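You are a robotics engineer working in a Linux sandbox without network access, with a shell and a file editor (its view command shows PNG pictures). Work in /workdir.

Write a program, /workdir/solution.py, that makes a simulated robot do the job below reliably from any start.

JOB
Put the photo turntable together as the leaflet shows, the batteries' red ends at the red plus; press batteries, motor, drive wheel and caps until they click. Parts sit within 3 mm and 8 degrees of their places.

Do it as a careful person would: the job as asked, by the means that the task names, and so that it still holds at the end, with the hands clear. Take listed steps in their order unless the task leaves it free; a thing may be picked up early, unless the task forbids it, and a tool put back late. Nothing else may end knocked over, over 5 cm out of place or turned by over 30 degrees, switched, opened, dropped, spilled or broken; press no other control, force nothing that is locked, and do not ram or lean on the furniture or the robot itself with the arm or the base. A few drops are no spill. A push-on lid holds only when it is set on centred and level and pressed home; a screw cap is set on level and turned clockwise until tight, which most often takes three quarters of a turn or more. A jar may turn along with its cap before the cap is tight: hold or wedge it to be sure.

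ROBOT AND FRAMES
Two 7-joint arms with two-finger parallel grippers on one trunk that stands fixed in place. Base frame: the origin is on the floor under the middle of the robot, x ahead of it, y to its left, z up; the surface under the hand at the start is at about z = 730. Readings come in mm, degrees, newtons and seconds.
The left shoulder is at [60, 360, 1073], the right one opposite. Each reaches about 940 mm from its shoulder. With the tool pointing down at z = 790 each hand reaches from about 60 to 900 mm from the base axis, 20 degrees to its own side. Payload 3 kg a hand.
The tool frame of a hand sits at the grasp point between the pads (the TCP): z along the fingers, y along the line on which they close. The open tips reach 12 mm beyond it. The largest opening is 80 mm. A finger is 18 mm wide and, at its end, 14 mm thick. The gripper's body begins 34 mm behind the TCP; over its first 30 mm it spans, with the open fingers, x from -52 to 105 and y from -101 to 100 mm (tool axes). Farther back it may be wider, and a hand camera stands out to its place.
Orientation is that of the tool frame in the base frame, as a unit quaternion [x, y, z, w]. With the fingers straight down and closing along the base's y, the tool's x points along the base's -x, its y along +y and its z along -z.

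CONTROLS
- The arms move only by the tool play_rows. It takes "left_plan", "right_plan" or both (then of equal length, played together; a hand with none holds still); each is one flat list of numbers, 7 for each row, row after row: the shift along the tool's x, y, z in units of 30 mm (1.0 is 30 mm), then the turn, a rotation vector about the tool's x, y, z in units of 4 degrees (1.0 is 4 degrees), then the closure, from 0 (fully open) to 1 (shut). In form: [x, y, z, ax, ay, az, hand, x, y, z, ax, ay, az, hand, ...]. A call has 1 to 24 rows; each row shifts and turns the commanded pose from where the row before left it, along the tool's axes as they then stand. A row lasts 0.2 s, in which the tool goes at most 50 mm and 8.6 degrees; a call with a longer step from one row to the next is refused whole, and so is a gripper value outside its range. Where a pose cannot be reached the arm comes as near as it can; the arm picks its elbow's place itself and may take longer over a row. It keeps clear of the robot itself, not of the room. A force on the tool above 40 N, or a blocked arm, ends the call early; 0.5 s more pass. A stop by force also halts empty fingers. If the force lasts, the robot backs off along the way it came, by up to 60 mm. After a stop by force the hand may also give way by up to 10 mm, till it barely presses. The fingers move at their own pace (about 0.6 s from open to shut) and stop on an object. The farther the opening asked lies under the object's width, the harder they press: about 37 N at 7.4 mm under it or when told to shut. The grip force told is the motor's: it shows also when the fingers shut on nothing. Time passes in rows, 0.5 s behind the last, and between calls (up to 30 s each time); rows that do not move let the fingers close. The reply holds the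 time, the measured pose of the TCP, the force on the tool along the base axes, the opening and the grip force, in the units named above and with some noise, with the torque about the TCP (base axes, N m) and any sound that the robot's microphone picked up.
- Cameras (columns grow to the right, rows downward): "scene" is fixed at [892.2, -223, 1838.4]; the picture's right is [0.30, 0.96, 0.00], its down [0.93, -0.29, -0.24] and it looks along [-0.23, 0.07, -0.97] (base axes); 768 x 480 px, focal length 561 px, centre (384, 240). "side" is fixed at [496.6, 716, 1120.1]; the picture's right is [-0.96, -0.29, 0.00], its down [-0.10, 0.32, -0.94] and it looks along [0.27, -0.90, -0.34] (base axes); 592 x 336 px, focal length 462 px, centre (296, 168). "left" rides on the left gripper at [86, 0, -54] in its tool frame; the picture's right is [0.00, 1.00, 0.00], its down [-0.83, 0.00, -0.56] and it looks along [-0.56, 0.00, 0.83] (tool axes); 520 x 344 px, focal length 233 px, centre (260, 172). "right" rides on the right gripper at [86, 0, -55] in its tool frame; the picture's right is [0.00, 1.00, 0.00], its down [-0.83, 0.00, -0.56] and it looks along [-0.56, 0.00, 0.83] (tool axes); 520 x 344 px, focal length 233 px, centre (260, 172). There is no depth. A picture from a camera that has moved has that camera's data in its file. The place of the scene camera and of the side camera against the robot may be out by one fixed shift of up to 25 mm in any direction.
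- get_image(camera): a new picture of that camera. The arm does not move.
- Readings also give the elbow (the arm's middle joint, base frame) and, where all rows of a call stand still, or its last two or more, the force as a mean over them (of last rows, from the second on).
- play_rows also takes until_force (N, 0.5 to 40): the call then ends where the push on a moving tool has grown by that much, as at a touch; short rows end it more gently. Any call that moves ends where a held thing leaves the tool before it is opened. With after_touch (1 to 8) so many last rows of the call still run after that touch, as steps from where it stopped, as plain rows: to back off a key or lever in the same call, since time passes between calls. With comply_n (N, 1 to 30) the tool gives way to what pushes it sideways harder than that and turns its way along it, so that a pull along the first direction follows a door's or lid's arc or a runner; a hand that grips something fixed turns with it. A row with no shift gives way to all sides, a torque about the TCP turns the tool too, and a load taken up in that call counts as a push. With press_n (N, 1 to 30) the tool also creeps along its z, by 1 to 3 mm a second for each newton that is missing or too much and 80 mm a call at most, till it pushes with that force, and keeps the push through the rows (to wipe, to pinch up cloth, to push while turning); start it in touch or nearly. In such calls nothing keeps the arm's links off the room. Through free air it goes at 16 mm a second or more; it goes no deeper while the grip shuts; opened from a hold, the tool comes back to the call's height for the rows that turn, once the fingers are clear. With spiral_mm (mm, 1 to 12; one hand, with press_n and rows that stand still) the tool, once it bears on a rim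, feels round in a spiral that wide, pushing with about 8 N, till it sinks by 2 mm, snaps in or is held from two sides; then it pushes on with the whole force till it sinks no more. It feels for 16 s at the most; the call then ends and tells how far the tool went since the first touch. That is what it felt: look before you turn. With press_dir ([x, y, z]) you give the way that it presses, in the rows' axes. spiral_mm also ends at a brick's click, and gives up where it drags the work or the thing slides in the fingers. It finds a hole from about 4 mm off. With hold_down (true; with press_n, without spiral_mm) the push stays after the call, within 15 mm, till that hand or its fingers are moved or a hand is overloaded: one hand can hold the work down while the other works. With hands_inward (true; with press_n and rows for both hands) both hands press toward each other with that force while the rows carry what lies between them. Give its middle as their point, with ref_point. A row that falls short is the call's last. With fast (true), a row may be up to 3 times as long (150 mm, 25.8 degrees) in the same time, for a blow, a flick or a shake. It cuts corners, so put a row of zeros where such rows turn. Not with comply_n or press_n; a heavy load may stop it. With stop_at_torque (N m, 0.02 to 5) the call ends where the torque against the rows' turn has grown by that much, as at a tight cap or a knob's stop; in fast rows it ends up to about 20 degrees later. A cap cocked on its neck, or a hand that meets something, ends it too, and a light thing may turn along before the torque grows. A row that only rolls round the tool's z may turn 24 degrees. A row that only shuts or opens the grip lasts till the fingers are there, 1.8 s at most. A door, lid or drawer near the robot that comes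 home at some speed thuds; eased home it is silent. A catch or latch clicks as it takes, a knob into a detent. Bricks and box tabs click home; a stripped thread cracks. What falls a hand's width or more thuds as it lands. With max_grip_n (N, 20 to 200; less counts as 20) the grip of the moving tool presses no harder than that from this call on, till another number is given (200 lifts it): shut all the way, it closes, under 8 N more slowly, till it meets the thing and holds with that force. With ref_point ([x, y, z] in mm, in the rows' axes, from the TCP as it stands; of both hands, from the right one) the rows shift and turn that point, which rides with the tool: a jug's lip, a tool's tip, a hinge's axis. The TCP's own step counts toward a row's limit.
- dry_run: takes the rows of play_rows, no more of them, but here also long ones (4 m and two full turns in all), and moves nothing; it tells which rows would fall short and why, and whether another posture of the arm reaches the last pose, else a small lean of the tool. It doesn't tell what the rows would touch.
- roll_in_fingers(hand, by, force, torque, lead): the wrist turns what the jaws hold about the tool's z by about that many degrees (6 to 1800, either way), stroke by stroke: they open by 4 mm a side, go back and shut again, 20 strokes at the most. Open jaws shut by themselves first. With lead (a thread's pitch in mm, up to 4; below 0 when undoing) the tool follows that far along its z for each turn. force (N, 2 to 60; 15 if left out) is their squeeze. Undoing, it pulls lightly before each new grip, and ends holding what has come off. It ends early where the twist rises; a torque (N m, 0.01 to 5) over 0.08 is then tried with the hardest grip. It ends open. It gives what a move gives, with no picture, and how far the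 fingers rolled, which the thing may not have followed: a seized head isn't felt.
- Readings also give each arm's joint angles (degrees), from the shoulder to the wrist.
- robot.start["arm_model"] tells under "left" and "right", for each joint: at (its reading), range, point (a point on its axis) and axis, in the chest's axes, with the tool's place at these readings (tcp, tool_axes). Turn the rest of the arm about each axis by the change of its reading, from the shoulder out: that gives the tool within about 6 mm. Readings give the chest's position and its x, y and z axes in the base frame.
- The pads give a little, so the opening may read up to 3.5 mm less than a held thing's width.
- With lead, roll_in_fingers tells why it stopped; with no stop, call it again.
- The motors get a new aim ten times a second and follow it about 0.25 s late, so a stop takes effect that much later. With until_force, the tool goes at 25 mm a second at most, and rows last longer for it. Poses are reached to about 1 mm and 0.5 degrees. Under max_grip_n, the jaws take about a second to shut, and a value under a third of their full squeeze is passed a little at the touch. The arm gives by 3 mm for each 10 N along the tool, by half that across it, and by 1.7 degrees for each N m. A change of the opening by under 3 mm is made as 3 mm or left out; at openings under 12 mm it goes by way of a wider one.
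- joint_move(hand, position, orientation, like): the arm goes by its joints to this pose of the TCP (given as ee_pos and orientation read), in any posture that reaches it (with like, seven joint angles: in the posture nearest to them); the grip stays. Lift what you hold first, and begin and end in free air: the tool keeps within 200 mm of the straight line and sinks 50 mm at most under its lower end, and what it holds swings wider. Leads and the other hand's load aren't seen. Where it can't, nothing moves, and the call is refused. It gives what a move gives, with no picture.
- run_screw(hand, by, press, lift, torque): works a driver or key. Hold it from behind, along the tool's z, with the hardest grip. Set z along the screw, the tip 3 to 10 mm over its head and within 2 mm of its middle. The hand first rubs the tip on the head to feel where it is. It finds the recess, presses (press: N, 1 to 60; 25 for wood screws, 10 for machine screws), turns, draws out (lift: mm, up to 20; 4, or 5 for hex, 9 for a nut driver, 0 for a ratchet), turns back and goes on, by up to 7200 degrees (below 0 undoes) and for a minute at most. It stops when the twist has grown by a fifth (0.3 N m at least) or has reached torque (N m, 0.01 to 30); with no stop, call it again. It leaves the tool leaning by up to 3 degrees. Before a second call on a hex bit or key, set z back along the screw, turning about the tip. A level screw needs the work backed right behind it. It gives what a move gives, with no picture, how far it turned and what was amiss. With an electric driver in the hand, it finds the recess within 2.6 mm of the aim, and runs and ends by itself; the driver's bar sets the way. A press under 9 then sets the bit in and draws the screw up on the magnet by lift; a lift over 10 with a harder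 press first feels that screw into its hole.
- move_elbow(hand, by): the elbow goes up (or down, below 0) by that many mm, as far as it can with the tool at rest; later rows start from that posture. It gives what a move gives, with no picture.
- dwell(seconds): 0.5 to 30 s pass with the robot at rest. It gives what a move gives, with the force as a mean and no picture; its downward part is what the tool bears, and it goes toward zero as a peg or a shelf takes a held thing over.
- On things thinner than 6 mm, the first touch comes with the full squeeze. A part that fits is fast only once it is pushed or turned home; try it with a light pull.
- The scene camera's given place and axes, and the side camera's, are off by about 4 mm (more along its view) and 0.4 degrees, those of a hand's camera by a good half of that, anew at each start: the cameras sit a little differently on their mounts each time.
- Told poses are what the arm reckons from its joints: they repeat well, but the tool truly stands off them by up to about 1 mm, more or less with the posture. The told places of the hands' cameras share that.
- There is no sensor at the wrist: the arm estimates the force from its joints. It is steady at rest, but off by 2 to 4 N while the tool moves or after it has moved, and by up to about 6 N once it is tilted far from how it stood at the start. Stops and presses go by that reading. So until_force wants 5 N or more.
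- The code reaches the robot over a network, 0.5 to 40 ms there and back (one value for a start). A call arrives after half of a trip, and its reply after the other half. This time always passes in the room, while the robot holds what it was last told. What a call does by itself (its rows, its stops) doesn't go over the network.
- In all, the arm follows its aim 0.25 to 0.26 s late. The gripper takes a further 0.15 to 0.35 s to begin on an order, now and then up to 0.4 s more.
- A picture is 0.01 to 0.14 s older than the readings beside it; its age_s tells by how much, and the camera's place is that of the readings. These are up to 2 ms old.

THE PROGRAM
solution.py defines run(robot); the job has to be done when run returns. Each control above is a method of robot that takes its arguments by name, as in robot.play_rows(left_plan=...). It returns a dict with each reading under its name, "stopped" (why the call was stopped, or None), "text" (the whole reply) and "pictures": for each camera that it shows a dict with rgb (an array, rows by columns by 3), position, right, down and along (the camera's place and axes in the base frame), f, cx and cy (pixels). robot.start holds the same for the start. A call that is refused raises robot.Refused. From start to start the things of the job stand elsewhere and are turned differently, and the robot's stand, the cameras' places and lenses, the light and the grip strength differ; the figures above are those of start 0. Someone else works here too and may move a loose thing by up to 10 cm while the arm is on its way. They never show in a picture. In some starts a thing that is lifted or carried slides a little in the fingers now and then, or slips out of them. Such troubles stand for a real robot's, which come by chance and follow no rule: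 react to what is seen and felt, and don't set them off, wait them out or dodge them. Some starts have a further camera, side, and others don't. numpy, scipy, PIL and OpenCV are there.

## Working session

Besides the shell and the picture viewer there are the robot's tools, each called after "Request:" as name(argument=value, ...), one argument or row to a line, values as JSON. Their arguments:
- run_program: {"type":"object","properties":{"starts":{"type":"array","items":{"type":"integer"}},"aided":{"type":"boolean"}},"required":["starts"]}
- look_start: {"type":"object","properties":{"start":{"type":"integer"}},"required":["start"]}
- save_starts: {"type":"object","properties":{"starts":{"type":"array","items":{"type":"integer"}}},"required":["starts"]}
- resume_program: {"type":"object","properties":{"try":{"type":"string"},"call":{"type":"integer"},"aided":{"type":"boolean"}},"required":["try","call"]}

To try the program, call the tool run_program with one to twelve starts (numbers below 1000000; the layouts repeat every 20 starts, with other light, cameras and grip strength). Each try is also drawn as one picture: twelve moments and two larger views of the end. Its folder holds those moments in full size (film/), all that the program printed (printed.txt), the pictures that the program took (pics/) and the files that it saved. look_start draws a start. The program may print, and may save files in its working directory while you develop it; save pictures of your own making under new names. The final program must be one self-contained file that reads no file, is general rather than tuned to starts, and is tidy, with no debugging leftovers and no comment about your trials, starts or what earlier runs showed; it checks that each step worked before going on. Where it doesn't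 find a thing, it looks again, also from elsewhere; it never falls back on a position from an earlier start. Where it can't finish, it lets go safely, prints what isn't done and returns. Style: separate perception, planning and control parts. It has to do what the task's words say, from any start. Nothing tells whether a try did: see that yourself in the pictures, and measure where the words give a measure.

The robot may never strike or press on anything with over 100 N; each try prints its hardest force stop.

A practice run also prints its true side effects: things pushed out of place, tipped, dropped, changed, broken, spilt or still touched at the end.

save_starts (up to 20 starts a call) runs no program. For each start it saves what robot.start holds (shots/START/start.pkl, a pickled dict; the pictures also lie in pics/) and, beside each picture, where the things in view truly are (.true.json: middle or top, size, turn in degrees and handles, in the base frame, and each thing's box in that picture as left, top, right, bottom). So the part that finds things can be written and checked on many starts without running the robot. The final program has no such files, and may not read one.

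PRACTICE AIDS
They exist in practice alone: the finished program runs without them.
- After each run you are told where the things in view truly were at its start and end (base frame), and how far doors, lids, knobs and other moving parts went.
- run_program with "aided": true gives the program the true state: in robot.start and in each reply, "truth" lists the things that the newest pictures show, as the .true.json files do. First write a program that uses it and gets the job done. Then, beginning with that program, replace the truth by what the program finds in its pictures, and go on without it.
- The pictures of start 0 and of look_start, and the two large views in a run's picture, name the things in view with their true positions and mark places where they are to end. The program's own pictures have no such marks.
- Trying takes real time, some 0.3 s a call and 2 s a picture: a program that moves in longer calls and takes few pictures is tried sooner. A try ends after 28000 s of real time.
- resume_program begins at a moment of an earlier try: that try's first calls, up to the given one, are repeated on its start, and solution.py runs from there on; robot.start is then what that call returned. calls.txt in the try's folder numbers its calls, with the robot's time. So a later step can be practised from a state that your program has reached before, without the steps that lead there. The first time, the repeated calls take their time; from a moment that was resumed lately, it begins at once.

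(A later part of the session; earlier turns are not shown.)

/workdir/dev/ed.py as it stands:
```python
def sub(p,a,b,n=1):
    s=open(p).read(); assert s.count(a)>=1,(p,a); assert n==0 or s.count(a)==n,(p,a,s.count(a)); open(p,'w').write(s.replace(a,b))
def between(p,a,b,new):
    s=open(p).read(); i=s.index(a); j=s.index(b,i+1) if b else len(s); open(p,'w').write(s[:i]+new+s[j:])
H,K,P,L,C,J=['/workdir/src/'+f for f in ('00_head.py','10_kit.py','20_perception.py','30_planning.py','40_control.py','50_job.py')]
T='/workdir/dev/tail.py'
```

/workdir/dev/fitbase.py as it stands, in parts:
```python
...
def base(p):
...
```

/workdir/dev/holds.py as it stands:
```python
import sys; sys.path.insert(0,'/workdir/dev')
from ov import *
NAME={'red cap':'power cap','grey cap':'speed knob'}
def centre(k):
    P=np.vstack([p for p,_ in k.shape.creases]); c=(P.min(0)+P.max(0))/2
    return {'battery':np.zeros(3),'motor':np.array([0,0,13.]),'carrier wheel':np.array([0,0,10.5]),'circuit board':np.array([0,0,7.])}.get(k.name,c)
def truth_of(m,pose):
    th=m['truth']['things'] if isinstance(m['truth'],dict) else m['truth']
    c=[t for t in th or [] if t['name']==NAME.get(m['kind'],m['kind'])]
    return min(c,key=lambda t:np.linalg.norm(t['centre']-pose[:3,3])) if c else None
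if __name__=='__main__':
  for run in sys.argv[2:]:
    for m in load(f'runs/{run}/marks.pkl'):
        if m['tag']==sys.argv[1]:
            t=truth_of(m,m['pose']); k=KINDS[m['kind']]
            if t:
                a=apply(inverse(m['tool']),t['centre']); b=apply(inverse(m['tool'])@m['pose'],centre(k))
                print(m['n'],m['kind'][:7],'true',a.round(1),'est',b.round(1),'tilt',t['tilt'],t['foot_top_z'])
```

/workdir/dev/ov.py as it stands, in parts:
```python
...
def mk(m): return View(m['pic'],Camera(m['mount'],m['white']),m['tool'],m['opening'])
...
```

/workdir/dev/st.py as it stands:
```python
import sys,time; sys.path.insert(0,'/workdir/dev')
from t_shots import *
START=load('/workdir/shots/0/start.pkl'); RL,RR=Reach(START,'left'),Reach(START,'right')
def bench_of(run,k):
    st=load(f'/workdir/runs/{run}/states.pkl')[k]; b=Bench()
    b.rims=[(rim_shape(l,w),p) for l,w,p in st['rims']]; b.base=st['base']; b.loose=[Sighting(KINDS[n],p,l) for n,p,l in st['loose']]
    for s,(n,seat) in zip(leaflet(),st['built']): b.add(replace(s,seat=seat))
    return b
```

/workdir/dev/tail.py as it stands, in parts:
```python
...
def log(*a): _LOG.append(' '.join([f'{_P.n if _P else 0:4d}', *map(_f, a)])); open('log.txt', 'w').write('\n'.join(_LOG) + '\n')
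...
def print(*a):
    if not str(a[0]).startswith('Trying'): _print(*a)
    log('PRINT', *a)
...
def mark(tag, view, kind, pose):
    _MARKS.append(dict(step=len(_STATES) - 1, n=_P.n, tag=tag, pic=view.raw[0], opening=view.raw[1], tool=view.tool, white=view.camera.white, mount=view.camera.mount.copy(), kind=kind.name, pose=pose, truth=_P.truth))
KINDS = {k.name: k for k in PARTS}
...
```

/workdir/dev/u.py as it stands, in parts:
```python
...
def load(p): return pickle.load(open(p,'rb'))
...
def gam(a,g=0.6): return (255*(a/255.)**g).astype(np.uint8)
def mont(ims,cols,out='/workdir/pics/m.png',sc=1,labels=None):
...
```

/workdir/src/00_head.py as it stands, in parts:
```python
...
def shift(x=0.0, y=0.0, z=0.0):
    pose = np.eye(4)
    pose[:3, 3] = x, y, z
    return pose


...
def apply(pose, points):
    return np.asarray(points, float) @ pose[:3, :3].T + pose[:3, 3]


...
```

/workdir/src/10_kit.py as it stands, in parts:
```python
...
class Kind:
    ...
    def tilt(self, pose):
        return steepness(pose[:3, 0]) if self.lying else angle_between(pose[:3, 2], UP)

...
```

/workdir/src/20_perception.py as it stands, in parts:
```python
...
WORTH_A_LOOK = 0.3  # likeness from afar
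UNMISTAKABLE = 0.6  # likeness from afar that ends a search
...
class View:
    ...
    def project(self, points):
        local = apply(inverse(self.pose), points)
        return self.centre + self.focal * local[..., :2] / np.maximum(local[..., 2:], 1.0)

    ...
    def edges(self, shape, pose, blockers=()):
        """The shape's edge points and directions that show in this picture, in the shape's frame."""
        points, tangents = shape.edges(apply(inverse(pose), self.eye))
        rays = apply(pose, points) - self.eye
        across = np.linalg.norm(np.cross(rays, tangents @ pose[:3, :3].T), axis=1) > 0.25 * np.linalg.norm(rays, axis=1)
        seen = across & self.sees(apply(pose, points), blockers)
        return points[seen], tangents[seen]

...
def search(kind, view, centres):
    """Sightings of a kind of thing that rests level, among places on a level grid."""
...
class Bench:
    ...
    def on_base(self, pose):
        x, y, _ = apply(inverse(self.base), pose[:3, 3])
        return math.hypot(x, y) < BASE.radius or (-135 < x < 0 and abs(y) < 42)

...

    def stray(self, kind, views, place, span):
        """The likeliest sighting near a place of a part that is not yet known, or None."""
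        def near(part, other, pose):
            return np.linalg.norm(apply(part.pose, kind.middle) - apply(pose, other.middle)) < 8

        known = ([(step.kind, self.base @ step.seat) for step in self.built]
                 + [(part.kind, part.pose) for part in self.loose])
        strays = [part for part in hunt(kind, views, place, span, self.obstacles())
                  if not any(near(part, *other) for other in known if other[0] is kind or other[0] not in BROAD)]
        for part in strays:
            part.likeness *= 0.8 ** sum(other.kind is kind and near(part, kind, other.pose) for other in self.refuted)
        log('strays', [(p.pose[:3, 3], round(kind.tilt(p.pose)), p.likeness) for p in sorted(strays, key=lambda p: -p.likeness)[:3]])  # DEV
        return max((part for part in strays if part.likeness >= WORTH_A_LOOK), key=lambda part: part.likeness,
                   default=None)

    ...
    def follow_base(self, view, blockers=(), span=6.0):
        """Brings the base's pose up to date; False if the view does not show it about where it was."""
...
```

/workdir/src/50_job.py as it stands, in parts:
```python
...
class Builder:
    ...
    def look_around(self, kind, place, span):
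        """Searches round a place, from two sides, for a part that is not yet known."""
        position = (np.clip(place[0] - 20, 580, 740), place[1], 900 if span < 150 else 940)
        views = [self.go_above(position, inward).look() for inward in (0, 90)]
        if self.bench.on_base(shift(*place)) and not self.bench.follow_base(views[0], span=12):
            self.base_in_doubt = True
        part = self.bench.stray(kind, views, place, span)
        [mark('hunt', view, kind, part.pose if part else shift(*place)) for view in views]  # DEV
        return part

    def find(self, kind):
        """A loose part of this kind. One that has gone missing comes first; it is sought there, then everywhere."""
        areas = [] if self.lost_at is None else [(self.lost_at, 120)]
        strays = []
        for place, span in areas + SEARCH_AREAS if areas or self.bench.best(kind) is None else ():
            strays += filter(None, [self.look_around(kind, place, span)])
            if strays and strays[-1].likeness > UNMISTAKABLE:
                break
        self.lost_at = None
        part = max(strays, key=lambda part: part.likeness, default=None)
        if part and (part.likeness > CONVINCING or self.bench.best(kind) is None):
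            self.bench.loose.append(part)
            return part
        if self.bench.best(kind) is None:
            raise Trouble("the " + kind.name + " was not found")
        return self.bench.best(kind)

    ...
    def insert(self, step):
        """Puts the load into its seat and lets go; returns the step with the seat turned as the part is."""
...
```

Request:
run_program(
  starts=[205,218,215,219,206,203],
  aided=true,
)

```text
start 205: the program ran to its end; ended at 3463 s after 1750 calls; force stops 0; side effects: none; picture: runs/023_start205/film.png
truly, at the start (base frame, mm): turntable base middle [785.0, -200.0, 759.0], turned -90.0 degrees; roller middle [669.0, -355.0, 747.0], turned -90.0 degrees; roller middle [669.0, -407.0, 747.0], turned -90.0 degrees; roller middle [669.0, -459.0, 747.0], turned -90.0 degrees; roller middle [669.0, -511.0, 747.0], turned -90.0 degrees; roller middle [669.0, -563.0, 747.0], turned -90.0 degrees; roller middle [669.0, -615.0, 747.0], turned -90.0 degrees; circuit board middle [670.0, 40.0, 742.0], turned -90.0 degrees; brass bush middle [740.0, -360.0, 746.0], turned -90.0 degrees; thrust bearing middle [740.0, -425.0, 744.0], turned -90.0 degrees; carrier wheel middle [805.0, -553.0, 745.0], turned -90.0 degrees; platter ring middle [847.0, 126.0, 749.0], turned 172.0 degrees; battery middle [668.0, 195.0, 742.0], turned -90.0 degrees; battery middle [668.0, 115.0, 742.0], turned -90.0 degrees; motor middle [805.0, -360.0, 748.0], turned -90.0 degrees; drive wheel middle [840.0, -419.0, 739.0], turned 83.0 degrees
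truly, at the end (base frame, mm): turntable base middle [730.0, -199.0, 759.0], turned -91.0 degrees; roller middle [740.0, -214.0, 753.0], turned -103.0 degrees; roller middle [750.0, -271.0, 759.0], turned -90.0 degrees; roller middle [812.0, -165.0, 759.0], turned -151.0 degrees; roller middle [811.0, -235.0, 759.0], turned 149.0 degrees; roller middle [684.0, -384.0, 746.0], turned 112.0 degrees; roller middle [751.0, -129.0, 759.0], turned -91.0 degrees; circuit board middle [751.0, -161.0, 752.0], turned -91.0 degrees; brass bush middle [735.0, -425.0, 758.0], turned 112.0 degrees; thrust bearing middle [741.0, -425.0, 744.0], turned -90.0 degrees; carrier wheel middle [750.0, -200.0, 772.0], turned -90.0 degrees; platter ring middle [749.0, -199.0, 785.0], turned -97.0 degrees; battery middle [718.0, -199.0, 753.0], turned -91.0 degrees; battery middle [782.0, -200.0, 753.0], turned -91.0 degrees; motor middle [750.0, -235.0, 755.0], turned 54.0 degrees; drive wheel middle [750.0, -235.0, 765.0], turned -160.0 degrees
SKIP roller the fingers cannot get at the roller
SKIP roller the roller is not where it was
SKIP brass bush the brass bush is stuck above its seat
SKIP thrust bearing the fingers cannot get at the thrust bearing
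SKIP centre cap the fingers did not close on the centre cap
The turntable is put together.

start 218: the program ran to its end; ended at 1835 s after 1198 calls; force stops 0; side effects: none; picture: runs/023_start218/film.png
truly, at the start (base frame, mm): turntable base middle [785.0, -200.0, 759.0], turned -90.0 degrees; roller middle [669.0, -355.0, 747.0], turned -90.0 degrees; roller middle [669.0, -407.0, 747.0], turned -90.0 degrees; roller middle [669.0, -459.0, 747.0], turned -90.0 degrees; roller middle [669.0, -511.0, 747.0], turned -90.0 degrees; roller middle [669.0, -563.0, 747.0], turned -90.0 degrees; roller middle [669.0, -615.0, 747.0], turned -90.0 degrees; circuit board middle [670.0, 40.0, 742.0], turned -90.0 degrees; brass bush middle [740.0, -360.0, 746.0], turned -90.0 degrees; thrust bearing middle [740.0, -425.0, 744.0], turned -90.0 degrees; carrier wheel middle [805.0, -553.0, 745.0], turned -90.0 degrees; platter ring middle [793.0, 117.0, 748.0], turned 86.0 degrees; battery middle [668.0, 195.0, 742.0], turned -90.0 degrees; battery middle [668.0, 115.0, 742.0], turned -90.0 degrees; motor middle [805.0, -360.0, 748.0], turned -90.0 degrees; drive wheel middle [805.0, -425.0, 739.0], turned -90.0 degrees
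truly, at the end (base frame, mm): turntable base middle [727.0, -199.0, 759.0], turned -91.0 degrees; roller middle [630.0, -282.0, 741.0], turned 134.0 degrees; roller middle [809.0, -235.0, 759.0], turned 149.0 degrees; roller middle [810.0, -163.0, 759.0], turned -151.0 degrees; roller middle [749.0, -127.0, 759.0], turned 89.0 degrees; roller middle [688.0, -164.0, 759.0], turned -31.0 degrees; roller middle [748.0, -269.0, 759.0], turned -91.0 degrees; circuit board middle [749.0, -160.0, 752.0], turned -91.0 degrees; brass bush middle [748.0, -199.0, 753.0], turned -52.0 degrees; thrust bearing middle [748.0, -199.0, 767.0], turned -69.0 degrees; carrier wheel middle [748.0, -199.0, 772.0], turned -91.0 degrees; platter ring middle [748.0, -199.0, 785.0], turned 85.0 degrees; battery middle [716.0, -198.0, 753.0], turned -91.0 degrees; battery middle [780.0, -199.0, 753.0], turned -92.0 degrees; motor middle [748.0, -235.0, 755.0], turned -91.0 degrees; drive wheel middle [748.0, -235.0, 765.0], turned -1.0 degrees
SKIP roller the roller has slid in the fingers
SKIP roller the roller is not where it was
The turntable is put together.

start 215: the program ran to its end; ended at 3496 s after 1556 calls; force stops 0; side effects: turn roller on the floor; picture: runs/023_start215/film.png
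truly, at the start (base frame, mm): turntable base middle [785.0, -200.0, 759.0], turned -90.0 degrees; roller middle [669.0, -348.0, 747.0], turned -94.0 degrees; roller middle [665.0, -400.0, 747.0], turned -94.0 degrees; roller middle [661.0, -452.0, 747.0], turned -94.0 degrees; roller middle [658.0, -504.0, 747.0], turned -94.0 degrees; roller middle [654.0, -556.0, 747.0], turned -94.0 degrees; roller middle [651.0, -608.0, 747.0], turned -94.0 degrees; circuit board middle [683.0, 46.0, 742.0], turned -94.0 degrees; brass bush middle [739.0, -358.0, 746.0], turned -94.0 degrees; thrust bearing middle [735.0, -423.0, 744.0], turned -94.0 degrees; carrier wheel middle [815.0, -582.0, 745.0], turned 22.0 degrees; platter ring middle [843.0, 135.0, 749.0], turned 89.0 degrees; battery middle [692.0, 201.0, 742.0], turned -94.0 degrees; battery middle [686.0, 121.0, 742.0], turned -94.0 degrees; motor middle [804.0, -363.0, 748.0], turned -94.0 degrees; drive wheel middle [800.0, -428.0, 739.0], turned -94.0 degrees
truly, at the end (base frame, mm): turntable base middle [732.0, -202.0, 759.0], turned -92.0 degrees; roller middle [754.0, -132.0, 759.0], turned -92.0 degrees; roller middle [925.0, -289.0, 741.0], turned -27.0 degrees; roller middle [813.0, -241.0, 759.0], turned 148.0 degrees; roller middle [815.0, -170.0, 759.0], turned -152.0 degrees; roller middle [750.0, -274.0, 759.0], turned -92.0 degrees; roller middle [364.0, -430.0, 11.0], turned -95.0 degrees; circuit board middle [754.0, -165.0, 752.0], turned -92.0 degrees; brass bush middle [752.0, -203.0, 753.0], turned 107.0 degrees; thrust bearing middle [752.0, -203.0, 767.0], turned -62.0 degrees; carrier wheel middle [815.0, -582.0, 745.0], turned 22.0 degrees; platter ring middle [752.0, -203.0,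 777.0], turned 132.0 degrees; battery middle [721.0, -202.0, 753.0], turned -92.0 degrees; battery middle [785.0, -204.0, 753.0], turned -92.0 degrees; motor middle [751.0, -239.0, 755.0], turned -5.0 degrees; drive wheel middle [751.0, -239.0, 765.0], turned -7.0 degrees
SKIP roller the fingers cannot get at the roller
SKIP roller the roller is not where it was
SKIP carrier wheel the fingers did not close on the carrier wheel
SKIP platter ring the platter ring is not in its place
SKIP centre cap the centre cap is not where it was
The turntable is put together.

start 219: the program ran to its end; ended at 2552 s after 1318 calls; force stops 0; side effects: none; picture: runs/023_start219/film.png
truly, at the start (base frame, mm): turntable base middle [790.0, -205.0, 759.0], turned -91.0 degrees; roller middle [669.0, -355.0, 747.0], turned -90.0 degrees; roller middle [669.0, -407.0, 747.0], turned -90.0 degrees; roller middle [669.0, -459.0, 747.0], turned -90.0 degrees; roller middle [669.0, -511.0, 747.0], turned -90.0 degrees; roller middle [669.0, -563.0, 747.0], turned -90.0 degrees; roller middle [669.0, -615.0, 747.0], turned -90.0 degrees; circuit board middle [670.0, 40.0, 742.0], turned -90.0 degrees; brass bush middle [740.0, -360.0, 746.0], turned -90.0 degrees; thrust bearing middle [740.0, -425.0, 744.0], turned -90.0 degrees; carrier wheel middle [805.0, -553.0, 745.0], turned -90.0 degrees; platter ring middle [834.0, 157.0, 749.0], turned 163.0 degrees; battery middle [668.0, 195.0, 742.0], turned -90.0 degrees; battery middle [668.0, 115.0, 742.0], turned -90.0 degrees; motor middle [805.0, -360.0, 748.0], turned -90.0 degrees; drive wheel middle [805.0, -425.0, 739.0], turned -90.0 degrees
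truly, at the end (base frame, mm): turntable base middle [739.0, -208.0, 759.0], turned -87.0 degrees; roller middle [762.0, -279.0, 759.0], turned -87.0 degrees; roller middle [819.0, -169.0, 759.0], turned -147.0 degrees; roller middle [822.0, -239.0, 759.0], turned -27.0 degrees; roller middle [692.0, -617.0, 746.0], turned -145.0 degrees; roller middle [696.0, -174.0, 759.0], turned 153.0 degrees; circuit board middle [757.0, -169.0, 752.0], turned -87.0 degrees; brass bush middle [759.0, -208.0, 753.0], turned -108.0 degrees; thrust bearing middle [759.0, -207.0, 767.0], turned 3.0 degrees; carrier wheel middle [759.0, -208.0, 772.0], turned -87.0 degrees; platter ring middle [760.0, -207.0, 785.0], turned 151.0 degrees; battery middle [727.0, -209.0, 753.0], turned -88.0 degrees; battery middle [791.0, -206.0, 753.0], turned -87.0 degrees; motor middle [602.0, -332.0, 741.0], turned -2.0 degrees; drive wheel middle [774.0, -256.0, 751.0], turned 9.0 degrees; centre cap middle [759.0, -207.0, 788.0], turned -119.0 degrees
SKIP motor the fingers cannot get at the motor
SKIP drive wheel the drive wheel is not where it was
SKIP roller the fingers did not close on the roller
The turntable is put together.

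start 206: the program ran to its end; ended at 4237 s after 2050 calls; force stops 0; side effects: none; picture: runs/023_start206/film.png
truly, at the start (base frame, mm): turntable base middle [785.0, -200.0, 759.0], turned -90.0 degrees; roller middle [669.0, -355.0, 747.0], turned -90.0 degrees; roller middle [669.0, -407.0, 747.0], turned -90.0 degrees; roller middle [669.0, -459.0, 747.0], turned -90.0 degrees; roller middle [669.0, -511.0, 747.0], turned -90.0 degrees; roller middle [669.0, -563.0, 747.0], turned -90.0 degrees; roller middle [669.0, -615.0, 747.0], turned -90.0 degrees; circuit board middle [688.0, 48.0, 742.0], turned -93.0 degrees; brass bush middle [740.0, -360.0, 746.0], turned -90.0 degrees; thrust bearing middle [740.0, -425.0, 744.0], turned -90.0 degrees; carrier wheel middle [805.0, -553.0, 745.0], turned -90.0 degrees; platter ring middle [826.0, 152.0, 749.0], turned -93.0 degrees; battery middle [694.0, 203.0, 742.0], turned -93.0 degrees; battery middle [690.0, 123.0, 742.0], turned -93.0 degrees; motor middle [805.0, -360.0, 748.0], turned -90.0 degrees; drive wheel middle [805.0, -425.0, 739.0], turned -90.0 degrees
truly, at the end (base frame, mm): turntable base middle [729.0, -200.0, 759.0], turned -91.0 degrees; roller middle [670.0, -347.0, 747.0], turned -92.0 degrees; roller middle [695.0, -353.0, 746.0], turned 98.0 degrees; roller middle [812.0, -165.0, 759.0], turned -151.0 degrees; roller middle [810.0, -237.0, 759.0], turned 149.0 degrees; roller middle [665.0, -555.0, 747.0], turned -91.0 degrees; roller middle [663.0, -607.0, 747.0], turned -91.0 degrees; circuit board middle [750.0, -162.0, 752.0], turned -91.0 degrees; brass bush middle [772.0, -419.0, 745.0], turned -172.0 degrees; thrust bearing middle [753.0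, -308.0, 741.0], turned 31.0 degrees; carrier wheel middle [750.0, -200.0, 770.0], turned -91.0 degrees; platter ring middle [749.0, -200.0, 783.0], turned -75.0 degrees; battery middle [718.0, -200.0, 753.0], turned -91.0 degrees; battery middle [782.0, -201.0, 753.0], turned -91.0 degrees; motor middle [781.0, -309.0, 743.0], turned -19.0 degrees; drive wheel middle [749.0, -236.0, 746.0], turned -1.0 degrees
SKIP motor the motor is not where it was
SKIP drive wheel the drive wheel was not found
SKIP roller the fingers did not close on the roller
SKIP roller the fingers did not close on the roller
SKIP roller the fingers did not close on the roller
SKIP roller the fingers did not close on the roller
SKIP brass bush the fingers cannot get at the brass bush
SKIP thrust bearing the thrust bearing is not where it was
The turntable is put together.

start 203: the program ran to its end; ended at 3230 s after 1545 calls; force stops 0; side effects: none; picture: runs/023_start203/film.png
truly, at the start (base frame, mm): turntable base middle [785.0, -200.0, 759.0], turned -90.0 degrees; roller middle [672.0, -351.0, 747.0], turned -91.0 degrees; roller middle [672.0, -403.0, 747.0], turned -91.0 degrees; roller middle [671.0, -455.0, 747.0], turned -91.0 degrees; roller middle [670.0, -507.0, 747.0], turned -91.0 degrees; roller middle [669.0, -559.0, 747.0], turned -91.0 degrees; roller middle [668.0, -611.0, 747.0], turned -91.0 degrees; circuit board middle [675.0, 57.0, 742.0], turned -92.0 degrees; brass bush middle [744.0, -357.0, 746.0], turned -91.0 degrees; thrust bearing middle [743.0, -422.0, 744.0], turned -91.0 degrees; carrier wheel middle [838.0, -588.0, 745.0], turned -133.0 degrees; platter ring middle [811.0, 162.0, 749.0], turned -92.0 degrees; battery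 middle [679.0, 212.0, 742.0], turned -92.0 degrees; battery middle [676.0, 132.0, 742.0], turned -92.0 degrees; motor middle [809.0, -358.0, 748.0], turned -91.0 degrees; drive wheel middle [808.0, -423.0, 739.0], turned -91.0 degrees
truly, at the end (base frame, mm): turntable base middle [694.0, -170.0, 759.0], turned -92.0 degrees; roller middle [735.0, -225.0, 753.0], turned -123.0 degrees; roller middle [774.0, -208.0, 759.0], turned 148.0 degrees; roller middle [777.0, -138.0, 759.0], turned -152.0 degrees; roller middle [816.0, -264.0, 741.0], turned -180.0 degrees; roller middle [712.0, -242.0, 759.0], turned -92.0 degrees; roller middle [717.0, -99.0, 759.0], turned -92.0 degrees; circuit board middle [716.0, -133.0, 752.0], turned -92.0 degrees; brass bush middle [714.0, -171.0, 753.0], turned -138.0 degrees; thrust bearing middle [715.0, -170.0, 767.0], turned -3.0 degrees; carrier wheel middle [838.0, -589.0, 745.0], turned -133.0 degrees; platter ring middle [718.0, -171.0, 777.0], turned -104.0 degrees; battery middle [747.0, -172.0, 753.0], turned -92.0 degrees; battery middle [683.0, -169.0, 753.0], turned -92.0 degrees; motor middle [713.0, -206.0, 755.0], turned 53.0 degrees; drive wheel middle [713.0, -206.0, 765.0], turned 6.0 degrees
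SKIP roller the roller was not found
SKIP roller the roller was not found
SKIP carrier wheel the fingers did not close on the carrier wheel
SKIP platter ring the base was not found
SKIP centre cap the centre cap is not where it was
The turntable is put together.
```

```bash
cd /workdir && cat > dev/inj.py <<'E'
import sys,glob,re; sys.path.insert(0,'/workdir/dev')
from holds import *
for d in sorted(glob.glob(f'/workdir/runs/{sys.argv[1]}*')):
    M=load(d+'/marks.pkl'); L=open(d+'/log.txt').read().split('\n'); print('##',d[-12:])
    steps=[i for i,l in enumerate(L) if '=== step' in l]+[len(L)]
    for a,b in zip(steps,steps[1:]):
        seg=L[a:b]; inj=[l for l in seg if 'INJECT' in l]
        tr=[l.split('as the ')[-1] for l in seg if 'Trying' in l]
        if not inj and not tr: continue
        n=int((inj or seg)[0].split()[0]); m=next((m for m in M if m['tag']=='hunt' and m['n']>n and m['step']==int(seg[0].split()[3])),None); s=''
        if m and inj:
            at=np.array([float(v) for v in re.search(r'\[(.*)\]',inj[0]).group(1).split()])
            t=truth_of(m,shift(*at)); k=KINDS[m['kind']]
            if t: s=f"off {np.round(t['centre'][:2]-at[:2]).astype(int)} z{t['centre'][2]:.0f} tilt{t['tilt']} err {np.linalg.norm(apply(m['pose'],centre(k))-t['centre']):.1f} t{k.tilt(m['pose']):.0f}"
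        short={'not where':'W','cannot get':'G','did not close':'C','slid':'S','settle':'s','not found':'N','dropped':'','slipped':'L','met some':'M','did not go':'I','stuck':'K','not in its':'P','click':'c','no free':'F'}
        code=''.join(next((v for k,v in short.items() if k in t),'?') for t in tr)
        print(seg[0].split()[3],seg[0].split()[4][:7],n,s,code,'SKIP' if any('SKIP' in l for l in seg) else '')
E
python3 dev/inj.py 023
```

```text
## 023_start203
0 battery 41  G 
2 motor 123 off [-24 -17] z755 tilt0 err 0.8 t6  
3 circuit 165 off [0 0] z752 tilt0 err 4.6 t63  
4 drive 190 off [-1  5] z739 tilt0 err 1.4 t0  
5 roller 231 off [-32 -59] z753 tilt5 err 1.2 t2 MG 
6 roller 302 off [0 0] z759 tilt15 err 44.8 t2 MIW 
7 roller 417 off [1 4] z769 tilt54 err 1.4 t50  
8 roller 490 off [ -5 -38] z746 tilt16 err 160.9 t44 MG 
9 roller 523  WGWGNNWNNNNN SKIP
10 roller 729  NNNNNNNNNNWN SKIP
13 red 961   
15 carrier 1012  CCCCCCCCCCCC SKIP
16 platter 1177 off [-2 89] z747 tilt3 err 0.9 t3 PPNNNNNNNNN SKIP
17 centre 1301  WWccWGcGGGW SKIP
## 023_start205
1 battery 99 off [-49   4] z737 tilt176 err 0.2 t0  
2 motor 156 off [ 3 -8] z743 tilt0 err 0.8 t0  
3 circuit 198 off [-23  61] z742 tilt0 err 115.6 t0 NNNW 
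4 drive 334 off [  38 -102] z739 tilt0 err 0.9 t0  
7 roller 415 off [ 61 -35] z759 tilt15 err 87.2 t53 GGG 
9 roller 521 off [  5 -21] z746 tilt95 err 0.7 t0 MMGGGWGGGWG SKIP
10 roller 730  GNNNGNNNNWWW SKIP
11 brass 946 off [-22 -38] z753 tilt0 err 1.0 t1 SKKKKKKKKKK SKIP
12 thrust 1202  LGWGWWGWGGGG SKIP
14 grey 1459  s 
15 carrier 1523 off [ 10 -78] z761 tilt17 err 0.5 t17  
17 centre 1623  CCCCCCCCCCC SKIP
## 023_start206
0 battery 58 off [-20  73] z742 tilt19 err 1.0 t0  
1 battery 105  LM 
2 motor 206 off [ 25 -59] z743 tilt87 err 83.8 t9 GWWGGGGWGWW SKIP
4 drive 408  cGWWGWWWNNNN SKIP
7 roller 705 off [-10 -74] z746 tilt122 err 1.8 t81 GGGMCCCCCCC SKIP
8 roller 878  CCCCCCCCCCCC SKIP
9 roller 1045  CCCCCCCCCCCC SKIP
10 roller 1212  CCCCCCCCCCCC SKIP
11 brass 1393 off [  26 -169] z745 tilt90 err 195.7 t0 GGWWGWGWWWG SKIP
12 thrust 1631 off [  6 -36] z741 tilt148 err 123.3 t97 WWGWGGGGWGW SKIP
14 grey 1858  SM 
16 platter 1973 off [ 0 58] z783 tilt2 err 0.7 t2 W 
17 centre 2016   
## 023_start215
0 battery 58 off [-85  65] z737 tilt0 err 0.6 t0  
1 battery 135 off [-6  6] z737 tilt10 err 0.3 t0  
2 motor 181 off [ 14 -19] z748 tilt0 err 0.8 t0 W 
7 roller 304 off [-36 -67] z747 tilt15 err 112.7 t0 G 
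8 roller 378 off [72 68] z759 tilt15 err 122.3 t0  
9 roller 417  GGWWWGNNGWWG SKIP
10 roller 652  NNNNWWWGWWsW SKIP
11 brass 938 off [0 0] z753 tilt0 err 0.9 t1 Ws 
12 thrust 959 off [ -1 -30] z738 tilt0 err 0.5 t0  
15 carrier 1026  CCCCCCCCCCCC SKIP
16 platter 1209 off [-12  64] z752 tilt6 err 0.7 t6 SPPNPPPPPPP SKIP
17 centre 1337  GGGWWGGGWGW SKIP
## 023_start218
0 battery 58 off [-55  94] z748 tilt57 err 0.6 t16  
3 circuit 161 off [-25  62] z742 tilt0 err 1.7 t0  
5 roller 222 off [-108  -23] z741 tilt125 err 2.6 t80  
6 roller 275 off [1 0] z759 tilt15 err 4.0 t30 WISSISISSSS SKIP
7 roller 589  L 
9 roller 683 off [ 23 -55] z753 tilt148 err 1.0 t2  
10 roller 740  NWNGWNNNWWWW SKIP
12 thrust 996 off [-11 -33] z739 tilt22 err 0.8 t21  
14 grey 1073   
## 023_start219
2 motor 130 off [-146  -94] z741 tilt145 err 175.0 t24 WGWGGWGWWWG SKIP
3 circuit 356 off [-4 11] z742 tilt0 err 19.7 t90 WW 
4 drive 453 off [  3 -10] z740 tilt151 err 0.3 t29 cMGGGGWGGWW SKIP
6 roller 714 off [-34 -80] z746 tilt61 err 7.9 t74 s 
7 roller 785 off [  7 -43] z753 tilt168 err 1.2 t0  
9 roller 876 off [81 34] z746 tilt6 err 1.3 t0  
10 roller 932 off [  18 -118] z746 tilt50 err 144.9 t0 CCCCCCCCCCC SKIP
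11 brass 1097  W 
13 red 1162   
```

```bash
cd /workdir && seg(){ sed -n "/=== step $2 /,/=== step $(($2+1)) /p" runs/$1/log.txt | grep -v -e home_in -e 'free z' -e '! touch' | cut -c1-${4:-150} | head -$3; }; seg 023_start203 15 12; seg 023_start206 8 14; seg 023_start205 17 26; seg 023_start203 0 8
```

```text
1012 === step 15 carrier wheel t 1918.90
1013    > right hand out of reach, approached as far as the arm can: row 17 (row 17: joint 1 at its end (1 is at the shoulder); short by 18.0 mm and 1
1014 observe carrier wheel [838.41 -588.03 734.54] [0.01 0.24 -42.59] 0.67
1014 take (17.40 [2.49 -7.42 0.00]) 65.00 7.47 7.62
1016    > right hand out of reach, approached as far as the arm can: row 2 (row 2: joint 1 at its end (1 is at the shoulder); short by 16.0 mm and 1.0
1017 observe carrier wheel [838.33 -588.18 734.99] [-0.51 0.02 -162.75] 0.67
1018    > right hand out of reach, approached as far as the arm can: row 1 (row 1: joint 1 at its end (1 is at the shoulder); short by 4.0 mm and 0.0 
1019    > right hand out of reach, approached as far as the arm can: row 1 (row 1: joint 1 at its end (1 is at the shoulder); short by 4.0 mm and 0.0 
1020    at grasp [-5.09 15.06 51.45]
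1021 closed 0.00 20.30
1022 PRINT Trying again, as the fingers did not close on the carrier wheel
1024    > right hand out of reach, approached as far as the arm can: row 1 (row 1: joint 1 at its end (1 is at the shoulder); short by 15.0 mm and 0.0
 878 === step 8 roller t 1895.50
 881 spot right [799.70 -395.98 745.90] [0.00 0.00 0.00]
 883 observe roller [667.11 -354.89 747.80] [0.00 0.00 -90.04] 0.63
 883 take (-0.04 [0.00 0.00 0.00]) 22 3.12 5.35
 886 observe roller [668.56 -354.88 746.40] [0.00 0.00 -90.30] 0.66
 889    at grasp [0.14 0.28 -0.20]
 890 closed 19.80 29.00
 891 PRINT Trying again, as the fingers did not close on the roller
 895 spot right [800.44 -394.35 745.90] [0.00 0.00 0.00]
 897 observe roller [667.38 -354.87 747.46] [0.00 0.00 -90.21] 0.71
 897 take (-0.21 [0.00 0.00 0.00]) 22 3.42 5.36
 900 observe roller [668.57 -354.68 746.40] [-0.00 -0.00 -90.63] 0.63
 903    at grasp [-0.37 -0.52 -0.10]
 904 closed 19.80 28.80
1588 === step 17 centre cap t 3224.80
1591 spot right [755.52 -26.01 735.00] [0.00 0.00 0.00]
1594 observe centre cap [835.01 -14.61 734.90] [0.00 -0.00 -0.00] 0.85
1594 take (-165.00 [5.18 -19.32 0.00]) 70 8.20 14.58
1597 observe centre cap [835.20 -14.69 734.99] [0.00 0.00 -165.00] 0.88
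1600    at grasp [0.05 -0.41 -0.35]
1601 closed 56.40 26.10
1604    held [-0.04 -0.01 0.01] 0.96 | slid -0.01 0.58 0.96
1606 set down [756.05 -26.05 734.88] 0.39 [1.80 -2.20 2.50]
1611 observe centre cap [755.50 -25.72 734.80] [-0.00 0.00 120.19] 0.93
1611 take (-59.81 [-0.00 -0.00 0.00]) 70 6.94 8.09
1614 observe centre cap [755.34 -25.63 734.99] [0.00 -0.00 -59.81] 0.89
1617    at grasp [0.26 0.23 0.21]
1618 closed 56.00 25.70
1623 INJECT centre cap 0.21 [751.50 -133.70 830.00]
1623 PRINT Trying again, as the centre cap was dropped
1628 base [748.63 -198.48 730.12] -0.19 0.59
1628 strays (([761.06 -48.08 738.36] 5 0.90) ([761.06 -48.08 738.36] 5 0.89) ([756.97 -49.66 740.47] 16 0.50))
1630 observe centre cap [761.26 -47.63 738.55] [-6.78 -0.36 -5.52] 0.91
1630 take (24.47 [-6.78 -0.03 0.00]) 70 4.39 7.29
1633 observe centre cap [761.17 -47.97 738.16] [-6.42 0.93 23.65] 0.91
1636    at grasp [0.14 0.08 0.24]
1637 closed 52.80 26.00
1638 PRINT Trying again, as the fingers did not close on the centre cap
1641 observe centre cap [761.53 -48.20 738.39] [-5.71 0.75 23.50] 0.92
1641 take (23.52 [-5.70 -0.43 0.00]) 70 2.81 7.22
  41 === step 0 battery t 72.90
  44 PRINT Trying again, as the fingers cannot get at the battery
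  48 strays (([678.75 212.42 742.91] 0 0.64) ([678.75 212.42 742.91] 0 0.64) ([674.93 215.86 750.43] 37 0.49))
  50 spot left [723.36 40.21 742.20] [0.00 0.00 0.00]
  52 observe battery [678.74 211.80 742.37] [-0.00 -0.00 -92.18] 0.82
  52 take (-92.18 [-0.00 0.00 0.00]) 26 7.70 3.00
  55 observe battery [678.83 211.60 742.20] [-0.00 -0.00 -91.95] 0.86
  58    at grasp [-0.33 0.30 0.20]
```

```bash
cd /workdir && grep -c 'out of reach' runs/02[0-3]*/log.txt | grep -v ':0'; for r in 023_start203 023_start215 023_start205 023_start206; do grep -m2 -B3 'out of reach' runs/$r/log.txt | cut -c1-420; echo; done; python3 - <<'E'
import pickle,numpy as np
s=pickle.load(open('/workdir/shots/0/start.pkl','rb'))
for k in ('left','right'): print(s['arm_model'][k]['range'], s['arm_model'][k]['at'], np.round(s['arm_model'][k]['axis'][0],2))
print([k for k in s])
E
```

```text
runs/020_start112/log.txt:2
runs/020_start117/log.txt:2
runs/021_start112/log.txt:2
runs/021_start117/log.txt:2
runs/022_start208/log.txt:2
runs/023_start203/log.txt:48
runs/023_start205/log.txt:4
runs/023_start215/log.txt:53
runs/023_start219/log.txt:51
1009 pressed [-0.08 -0.13 0.53]
1012 placed [-0.31 -0.20 0.01] [-0.02 -0.06 -0.00] 0.73
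1012 === step 15 carrier wheel t 1918.90
1013    > right hand out of reach, approached as far as the arm can: row 17 (row 17: joint 1 at its end (1 is at the shoulder); short by 18.0 mm and 1.0 degrees)
1014 observe carrier wheel [838.41 -588.03 734.54] [0.01 0.24 -42.59] 0.67
1014 take (17.40 [2.49 -7.42 0.00]) 65.00 7.47 7.62
1016    > right hand out of reach, approached as far as the arm can: row 2 (row 2: joint 1 at its end (1 is at the shoulder); short by 16.0 mm and 1.0 degrees)

 618 strays (([918.82 -288.34 740.99] 32 0.26) ([756.84 -134.65 772.64] 7 0.25) ([918.55 -288.05 741.51] 38 0.24))
 622 strays (([739.72 -355.32 758.63] 61 0.18) ([741.93 -351.55 754.60] 63 0.13) ([745.48 -349.03 752.99] 46 0.00))
 627 strays ()
 630    > right hand out of reach, approached as far as the arm can: row 3 (row 3: joint 2, 7 at its end (1 is at the shoulder); short by 10.0 mm and 5.0 degrees)
--
 712 strays (([814.98 -178.01 776.27] 42 0.31) ([818.71 -173.11 769.57] 38 0.28) ([918.41 -288.03 741.79] 27 0.26))
 716 strays (([743.86 -352.04 754.46] 77 0.12) ([742.62 -354.74 759.38] 45 0.06) ([741.72 -353.88 757.34] 9 0.06))
 721 strays ()
 724    > right hand out of reach, approached as far as the arm can: row 3 (row 3: joint 2, 7 at its end (1 is at the shoulder); short by 5.0 mm and 3.0 degrees)

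 612 strays (([812.89 -166.70 770.74] 41 0.34) ([737.04 -210.14 759.45] 53 0.33) ([737.02 -210.15 759.54] 53 0.33))
 616 strays (([683.40 -383.54 744.52] 0 0.37) ([683.40 -383.54 744.52] 0 0.37) ([683.05 -383.99 746.26] 43 0.31))
 621 strays ()
 624    > right hand out of reach, approached as far as the arm can: row 3 (row 3: joint 2, 7 at its end (1 is at the shoulder); short by 6.0 mm and 3.0 degrees)
--
 918 strays (([736.81 -210.28 759.60] 54 0.27) ([736.81 -210.32 759.70] 54 0.26) ([736.81 -210.29 759.63] 54 0.26))
 922 strays (([683.40 -383.07 744.27] 0 0.24) ([683.40 -383.07 744.27] 0 0.24) ([683.26 -382.70 744.88] 46 0.21))
 927 strays ()
 930    > right hand out of reach, approached as far as the arm can: row 3 (row 3: joint 2, 7 at its end (1 is at the shoulder); short by 11.0 mm and 6.0 degrees)


[[-164.0, 164.0], [-99.0, 99.0], [-164.0, 164.0], [6.0, 174.0], [-164.0, 164.0], [-33.0, 179.0], [-209.0, 119.0]] [16.3, 11.52, 3.45, 109.68, -0.8, 58.8, 20.1] [ 0.  0. -1.]
[[-164.0, 164.0], [-99.0, 99.0], [-164.0, 164.0], [6.0, 174.0], [-164.0, 164.0], [-33.0, 179.0], [-209.0, 119.0]] [-2.17, -11.42, -0.11, 133.72, -0.05, 57.72, -2.25] [0. 0. 1.]
['stopped', 'text', 'time', 'left_ee_pos', 'left_orientation', 'left_force', 'left_ft_torque', 'left_gripper_width', 'left_grip_force', 'left_joint angles', 'left_elbow', 'right_ee_pos', 'right_orientation', 'right_force', 'right_ft_torque', 'right_gripper_width', 'right_grip_force', 'right_joint angles', 'right_elbow', 'chest position', 'chest axes', 'pictures', 'arm_model']
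```

```bash
cd /workdir && grep -h -m2 -B2 'out of reach' runs/022_start208/log.txt runs/021_start112/log.txt | cut -c1-260; for r in 023_start203 023_start215 023_start219; do grep 'out of reach' runs/$r/log.txt | sed -E 's/^ *([0-9]+).*(left|right) hand out.*\(row [0-9]+: ([^(]*).*/\1 \2 \3/' | awk '{k=$2 $3 $4 $5; if(k!=p) print; p=k}'; done; cat runs/023_start203/pics/$(ls runs/023_start203/pics | grep json | tail -1) | head -c 900
```

```text
  19 base [759.81 -250.22 730.37] -0.35 0.74
  31 calibrated right [760.63 -252.36 730.00] [84.76 -0.91 -55.51] (0.73 0.71 0.74 0.74 0.75 0.72)
  34    > left hand out of reach, approached as far as the arm can: row 19 (row 19: the arm is stretched; short by 27.0 mm and 2.0 degrees)
  36    > left hand out of reach, approached as far as the arm can: row 1 (row 1: the arm is stretched; short by 2.0 mm and 4.0 degrees)
--
  19 base [757.85 -252.95 729.80] -1.34 0.63
  31 calibrated right [759.79 -251.25 730.00] [84.36 0.65 -53.52] (0.68 0.62 0.65 0.64 0.68 0.65)
  34    > left hand out of reach, approached as far as the arm can: row 18 (row 18: the arm is stretched; short by 25.0 mm and 2.0 degrees)
  36    > left hand out of reach, approached as far as the arm can: row 2 (row 2: the arm is stretched; short by 5.0 mm and 7.0 degrees)
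1013 right joint 1 at its end 
630 right joint 2, 7 at its end 
1027 right joint 1 at its end 
948 right joint 1 at its end 
{"position": [656.4, -421.7, 833.7], "right": [0.0014, 1.0, -0.0042], "down": [0.8289, 0.0012, 0.5593], "along": [0.5593, -0.0043, -0.8289], "f": 233.3, "cx": 260.0, "cy": 172.0, "age_s": 0.019}
```

```bash
cd /workdir && cat > dev/hunts.py <<'E'
exec(open('/workdir/dev/st.py').read())
import glob,pickle,re
from holds import NAME,centre
def cases(pat):
    out=[]
    for d in sorted(glob.glob(f'/workdir/runs/{pat}*')):
        run=d.split('/')[-1]; M=[m for m in load(d+'/marks.pkl') if m['tag'] in('hunt','base')]; seen=[]; base=None
        pairs=[]; i=0
        while i<len(M):
            if M[i]['tag']=='base': base=M[i]['pose']; i+=1
            else: pairs.append((M[i],M[i+1])); i+=2
        for a,b in pairs:
            if a['step']<0: continue
            bench=bench_of(run,a['step']); k=KINDS[a['kind']]
            th=a['truth']['things'] if isinstance(a['truth'],dict) else a['truth']
            span=120 if a['tool'][2,3]<920 else 175; place=a['tool'][:3,3]+(20,0,0)
            for t in th:
                if t['name']!=NAME.get(k.name,k.name): continue
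                c=np.array(t['centre'])
                if np.abs(c-place)[:2].max()>span or c[2]<700: continue
                known=[bench.base@s.seat for s in bench.built if s.kind is k]+[p.pose for p in bench.loose if p.kind is k]
                if any(np.linalg.norm(apply(p,centre(k))-c)<7 for p in known): continue
                if any(kk is k and np.linalg.norm(cc-c)<3 and sp==span for kk,cc,sp in seen): continue
                seen.append((k,c,span)); out.append(dict(run=run,a=a,b=b,place=place,span=span,true=t))
    return out
def show(c,pose=None,size=200):
    k=KINDS[c['a']['kind']]; ims=[]
    for m in (c['a'],c['b']):
        v=mk(m); ce=np.array(c['true']['centre']); p=v.project(ce); h=max(28,1.5*k.radius*v.focal/np.linalg.norm(ce-v.eye)); s=size/2/h
        im=cv2.warpAffine(gam(v.raw[0]['rgb'],.7),np.array([[s,0,size/2-s*p[0]+s*.5-.5],[0,s,size/2-s*p[1]+s*.5-.5]]),(size,size),flags=cv2.INTER_CUBIC)
        if pose is not None:
            for q in (v.project(apply(pose,v.edges(k.shape,pose)[0]))-p)*s+size/2: cv2.circle(im,tuple(((q-.5)*8).astype(int)),7,(0,255,0),-1,cv2.LINE_AA,3)
        ims.append(im)
    return ims
def evaluate(c):
    k=KINDS[c['a']['kind']]; b=bench_of(c['run'],c['a']['step']); ce=np.array(c['true']['centre'])
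    same=[p for p in b.loose if p.kind is k]
    th=[np.array(t['centre']) for t in (c['a']['truth']['things'] if isinstance(c['a']['truth'],dict) else c['a']['truth']) if t['name']==c['true']['name']]
    b.loose=[p for p in b.loose if p.kind is not k or any(np.linalg.norm(apply(p.pose,centre(k))-x)<7 for x in th)]
    vs=[mk(c['a']),mk(c['b'])]
    if b.on_base(shift(*c['place'])): b.follow_base(vs[0],span=12)
    t=time.time(); allp=b.strays(k,vs,c['place'],c['span']); t=time.time()-t
    err=lambda p:np.linalg.norm(apply(p.pose,centre(k))-ce)
    good=max((p for p in allp if err(p)<3.5),key=lambda p:p.likeness,default=None)
    bad=max((p for p in allp if min(np.linalg.norm(apply(p.pose,centre(k))-x) for x in th)>=3.5),key=lambda p:p.likeness,default=None)
    return good and (good.pose,good.likeness,err(good)),bad and (bad.pose,bad.likeness,err(bad)),t
if __name__=='__main__':
    if sys.argv[1]=='make':
        C=sum((cases(p) for p in sys.argv[2:]),[]); pickle.dump(C,open('/tmp/cases.pkl','wb')); print(len(C))
    else:
        from multiprocessing import Pool
        C=load('/tmp/cases.pkl'); idx=[int(a) for a in sys.argv[2:]] or range(len(C))
        R=Pool(2).map(evaluate,[C[i] for i in idx],1); pickle.dump(dict(zip(idx,R)),open('/tmp/res.pkl','wb')); ok=[]
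        for i,(g,b,t) in zip(idx,R):
            c=C[i]; k=KINDS[c['a']['kind']]; gs,bs=g[1] if g else 0,b[1] if b else 0
            if gs>max(bs+0.08,0.45) and sys.argv[1]!='all': ok.append(f'{i}:{k.name[:3]}{gs:.2f}/{bs:.2f}'); continue
            print(i,c['run'][-3:],k.name,c['span'],np.array(c['true']['centre']).astype(int),f'good {gs:.2f} t{k.tilt(g[0]) if g else 0:.0f} bad {bs:.2f} d{b[2] if b else 0:.0f} {t:.0f}s')
        print(len(ok),'ok',' '.join(ok))
E
python3 - <<'E'
exec(open('/workdir/dev/ed.py').read())
sub(P,'''    def stray(self, kind, views, place, span):
        """The likeliest sighting near a place of a part that is not yet known, or None."""''','''    def strays(self, kind, views, place, span):
        """Sightings near a place of parts that are not yet known."""''')
sub(P,'''        return max((part for part in strays if part.likeness >= WORTH_A_LOOK), key=lambda part: part.likeness,
                   default=None)''','''        return [part for part in strays if part.likeness >= WORTH_A_LOOK]''')
sub(J,'''        part = self.bench.stray(kind, views, place, span)
        [mark('hunt', view, kind, part.pose if part else shift(*place)) for view in views]  # DEV
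        return part
''','''        strays = self.bench.strays(kind, views, place, span)
        [mark('hunt', view, kind, max(strays, key=lambda p: p.likeness).pose if strays else shift(*place)) for view in views]  # DEV
        return strays
''')
sub(J,'''            strays += filter(None, [self.look_around(kind, place, span)])
            if strays and strays[-1].likeness > UNMISTAKABLE:''','''            strays += self.look_around(kind, place, span)
            if any(part.likeness > UNMISTAKABLE for part in strays):''')
E
cat dev/u.py | head -30; python3 dev/hunts.py make 023 && time python3 dev/hunts.py run
```

```text
import numpy as np, pickle, cv2, math, json
from PIL import Image, ImageDraw
from scipy.spatial.transform import Rotation as Rot
def load(p): return pickle.load(open(p,'rb'))
def axes(p): return np.array([p['right'],p['down'],p['along']],float)
def proj(p,X):
    c=(np.atleast_2d(X)-p['position'])@axes(p).T
    return np.c_[p['cx']+p['f']*c[:,0]/c[:,2],p['cy']+p['f']*c[:,1]/c[:,2]]
def back(p,u,v,z):
    d=np.array([(u-p['cx'])/p['f'],(v-p['cy'])/p['f'],1])@axes(p)
    return p['position']+d*(z-p['position'][2])/d[2]
def ortho(p,cx,cy,z,half,res=0.25):
    n=int(2*half/res); g=(np.arange(n)-n/2+.5)*res
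    X,Y=np.meshgrid(cx-g,cy-g,indexing='ij')
    uv=proj(p,np.c_[X.ravel(),Y.ravel(),np.full(X.size,z)]).astype(np.float32)-0.5
    return cv2.remap(p['rgb'],uv[:,0].reshape(n,n),uv[:,1].reshape(n,n),cv2.INTER_CUBIC)
def gam(a,g=0.6): return (255*(a/255.)**g).astype(np.uint8)
def mont(ims,cols,out='/workdir/pics/m.png',sc=1,labels=None):
    ims=[cv2.resize(np.ascontiguousarray(i),None,fx=sc,fy=sc,interpolation=cv2.INTER_CUBIC if sc>1 else cv2.INTER_AREA) if sc!=1 else i for i in ims]
    h=max(i.shape[0] for i in ims); w=max(i.shape[1] for i in ims)
    W=np.zeros((h*((len(ims)+cols-1)//cols),w*cols,3),np.uint8)
    for k,i in enumerate(ims):
        y,x=(k//cols)*h,(k%cols)*w
        W[y:y+i.shape[0],x:x+i.shape[1]]=i
        cv2.putText(W,str(labels[k] if labels else k),(x+3,y+14),0,0.5,(255,255,0),1)
    Image.fromarray(W).save(out)
79
1 203 circuit board 120 [ 714 -134  752] good 0.00 t0 bad 0.39 d9 4s
7 203 roller 175 [ 773 -209  759] good 0.38 t59 bad 0.46 d5 2s
8 203 roller 120 [ 816 -264  741] good 0.36 t69 bad 0.44 d75 2s
9 203 roller 175 [ 816 -264  741] good 0.00 t0 bad 0.39 d76 2s
12 203 roller 175 [ 694 -375  746] good 0.00 t0 bad 0.00 d0 3s
19 205 circuit board 120 [680  15 742] good 0.00 t0 bad 0.00 d0 4s
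20 205 circuit board 175 [680  15 742] good 0.00 t0 bad 0.43 d11 3s
28 206 battery 120 [716  33 742] good 0.00 t0 bad 0.53 d4 2s
30 206 motor 120 [ 779 -314  743] good 0.00 t0 bad 0.54 d84 6s
31 206 motor 175 [ 779 -314  743] good 0.00 t0 bad 0.53 d38 8s
32 206 drive wheel 120 [ 748 -236  746] good 0.00 t0 bad 0.31 d11 1s
33 206 drive wheel 175 [ 748 -236  746] good 0.00 t0 bad 0.36 d29 1s
35 206 roller 175 [ 694 -358  746] good 0.00 t0 bad 0.00 d0 2s
38 206 thrust bearing 120 [ 753 -309  741] good 0.00 t0 bad 0.49 d123 6s
39 206 thrust bearing 175 [ 753 -309  741] good 0.00 t0 bad 0.52 d195 9s
43 215 battery 120 [ 629 -112  737] good 0.00 t0 bad 0.41 d17 3s
55 218 roller 175 [ 630 -282  741] good 0.00 t0 bad 0.00 d0 1s
56 218 roller 120 [ 810 -235  759] good 0.33 t43 bad 0.45 d4 2s
59 218 roller 175 [ 646 -614  746] good 0.00 t0 bad 0.39 d6 2s
63 219 motor 175 [ 602 -332  741] good 0.00 t0 bad 0.61 d176 8s
64 219 motor 120 [ 602 -332  741] good 0.00 t0 bad 0.39 d162 4s
65 219 circuit board 120 [688  -7 742] good 0.00 t0 bad 0.40 d19 4s
66 219 circuit board 175 [688  -7 742] good 0.00 t0 bad 0.45 d19 3s
71 219 roller 175 [ 757 -375  746] good 0.00 t0 bad 0.33 d213 2s
76 219 roller 120 [ 692 -617  746] good 0.00 t0 bad 0.00 d0 1s
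54 ok 0:mot0.75/0.60 2:cir0.63/0.44 3:dri0.86/0.31 4:rol0.63/0.00 5:rol0.54/0.00 6:rol0.50/0.00 10:rol0.70/0.00 11:rol0.56/0.36 13:rol0.57/0.36 14:rol0.60/0.35 15:pla0.85/0.00 16:pla0.82/0.00 17:bat0.82/0.34 18:mot0.69/0.58 21:dri0.86/0.46 22:rol0.80/0.00 23:rol0.81/0.00 24:rol0.50/0.00 25:rol0.51/0.00 26:bra0.72/0.60 27:car0.65/0.00 29:bat0.79/0.00 34:rol0.55/0.34 36:bra0.73/0.59 37:bra0.69/0.51 40:pla0.91/0.00 41:pla0.96/0.00 42:bat0.82/0.32 44:mot0.83/0.44 45:mot0.85/0.38 46:bra0.86/0.31 47:bra0.93/0.54 48:bra0.93/0.65 49:thr0.88/0.45 50:pla0.97/0.00 51:pla0.98/0.00 52:bat0.75/0.00 53:cir0.73/0.00 54:rol0.54/0.35 57:rol0.50/0.00 58:rol0.54/0.33 60:rol0.52/0.00 61:rol0.56/0.39 62:thr0.61/0.43 67:dri0.89/0.58 68:dri0.85/0.00 69:dri0.84/0.44 70:rol0.50/0.35 72:rol0.62/0.00 73:rol0.59/0.41 74:rol0.58/0.32 75:rol0.66/0.34 77:rol0.75/0.00 78:bra0.83/0.67
real	3m17.827s
user	6m21.228s
sys	0m9.493s
```

```bash
cd /workdir && cat > dev/hs.py <<'E'
exec(open('/workdir/dev/hunts.py').read().split("if __name__")[0])
C=load('/tmp/cases.pkl'); R=load('/tmp/res.pkl'); ims=[]; lab=[]
for i in map(int,sys.argv[1:]):
    g,b,_=R[i]; r=g or b
    ims+=show(C[i],r[0] if r else None,170); lab+=[f'{i} '+C[i]['a']['kind'][:6],f'{r[1]:.2f}' if r else '']
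mont(ims,8,labels=lab)
E
python3 dev/hs.py 1 7 8 9 12 19 28 30 32 35 38 43 55 56 59 63 65 71 76 24
```

```text
(no output)
```

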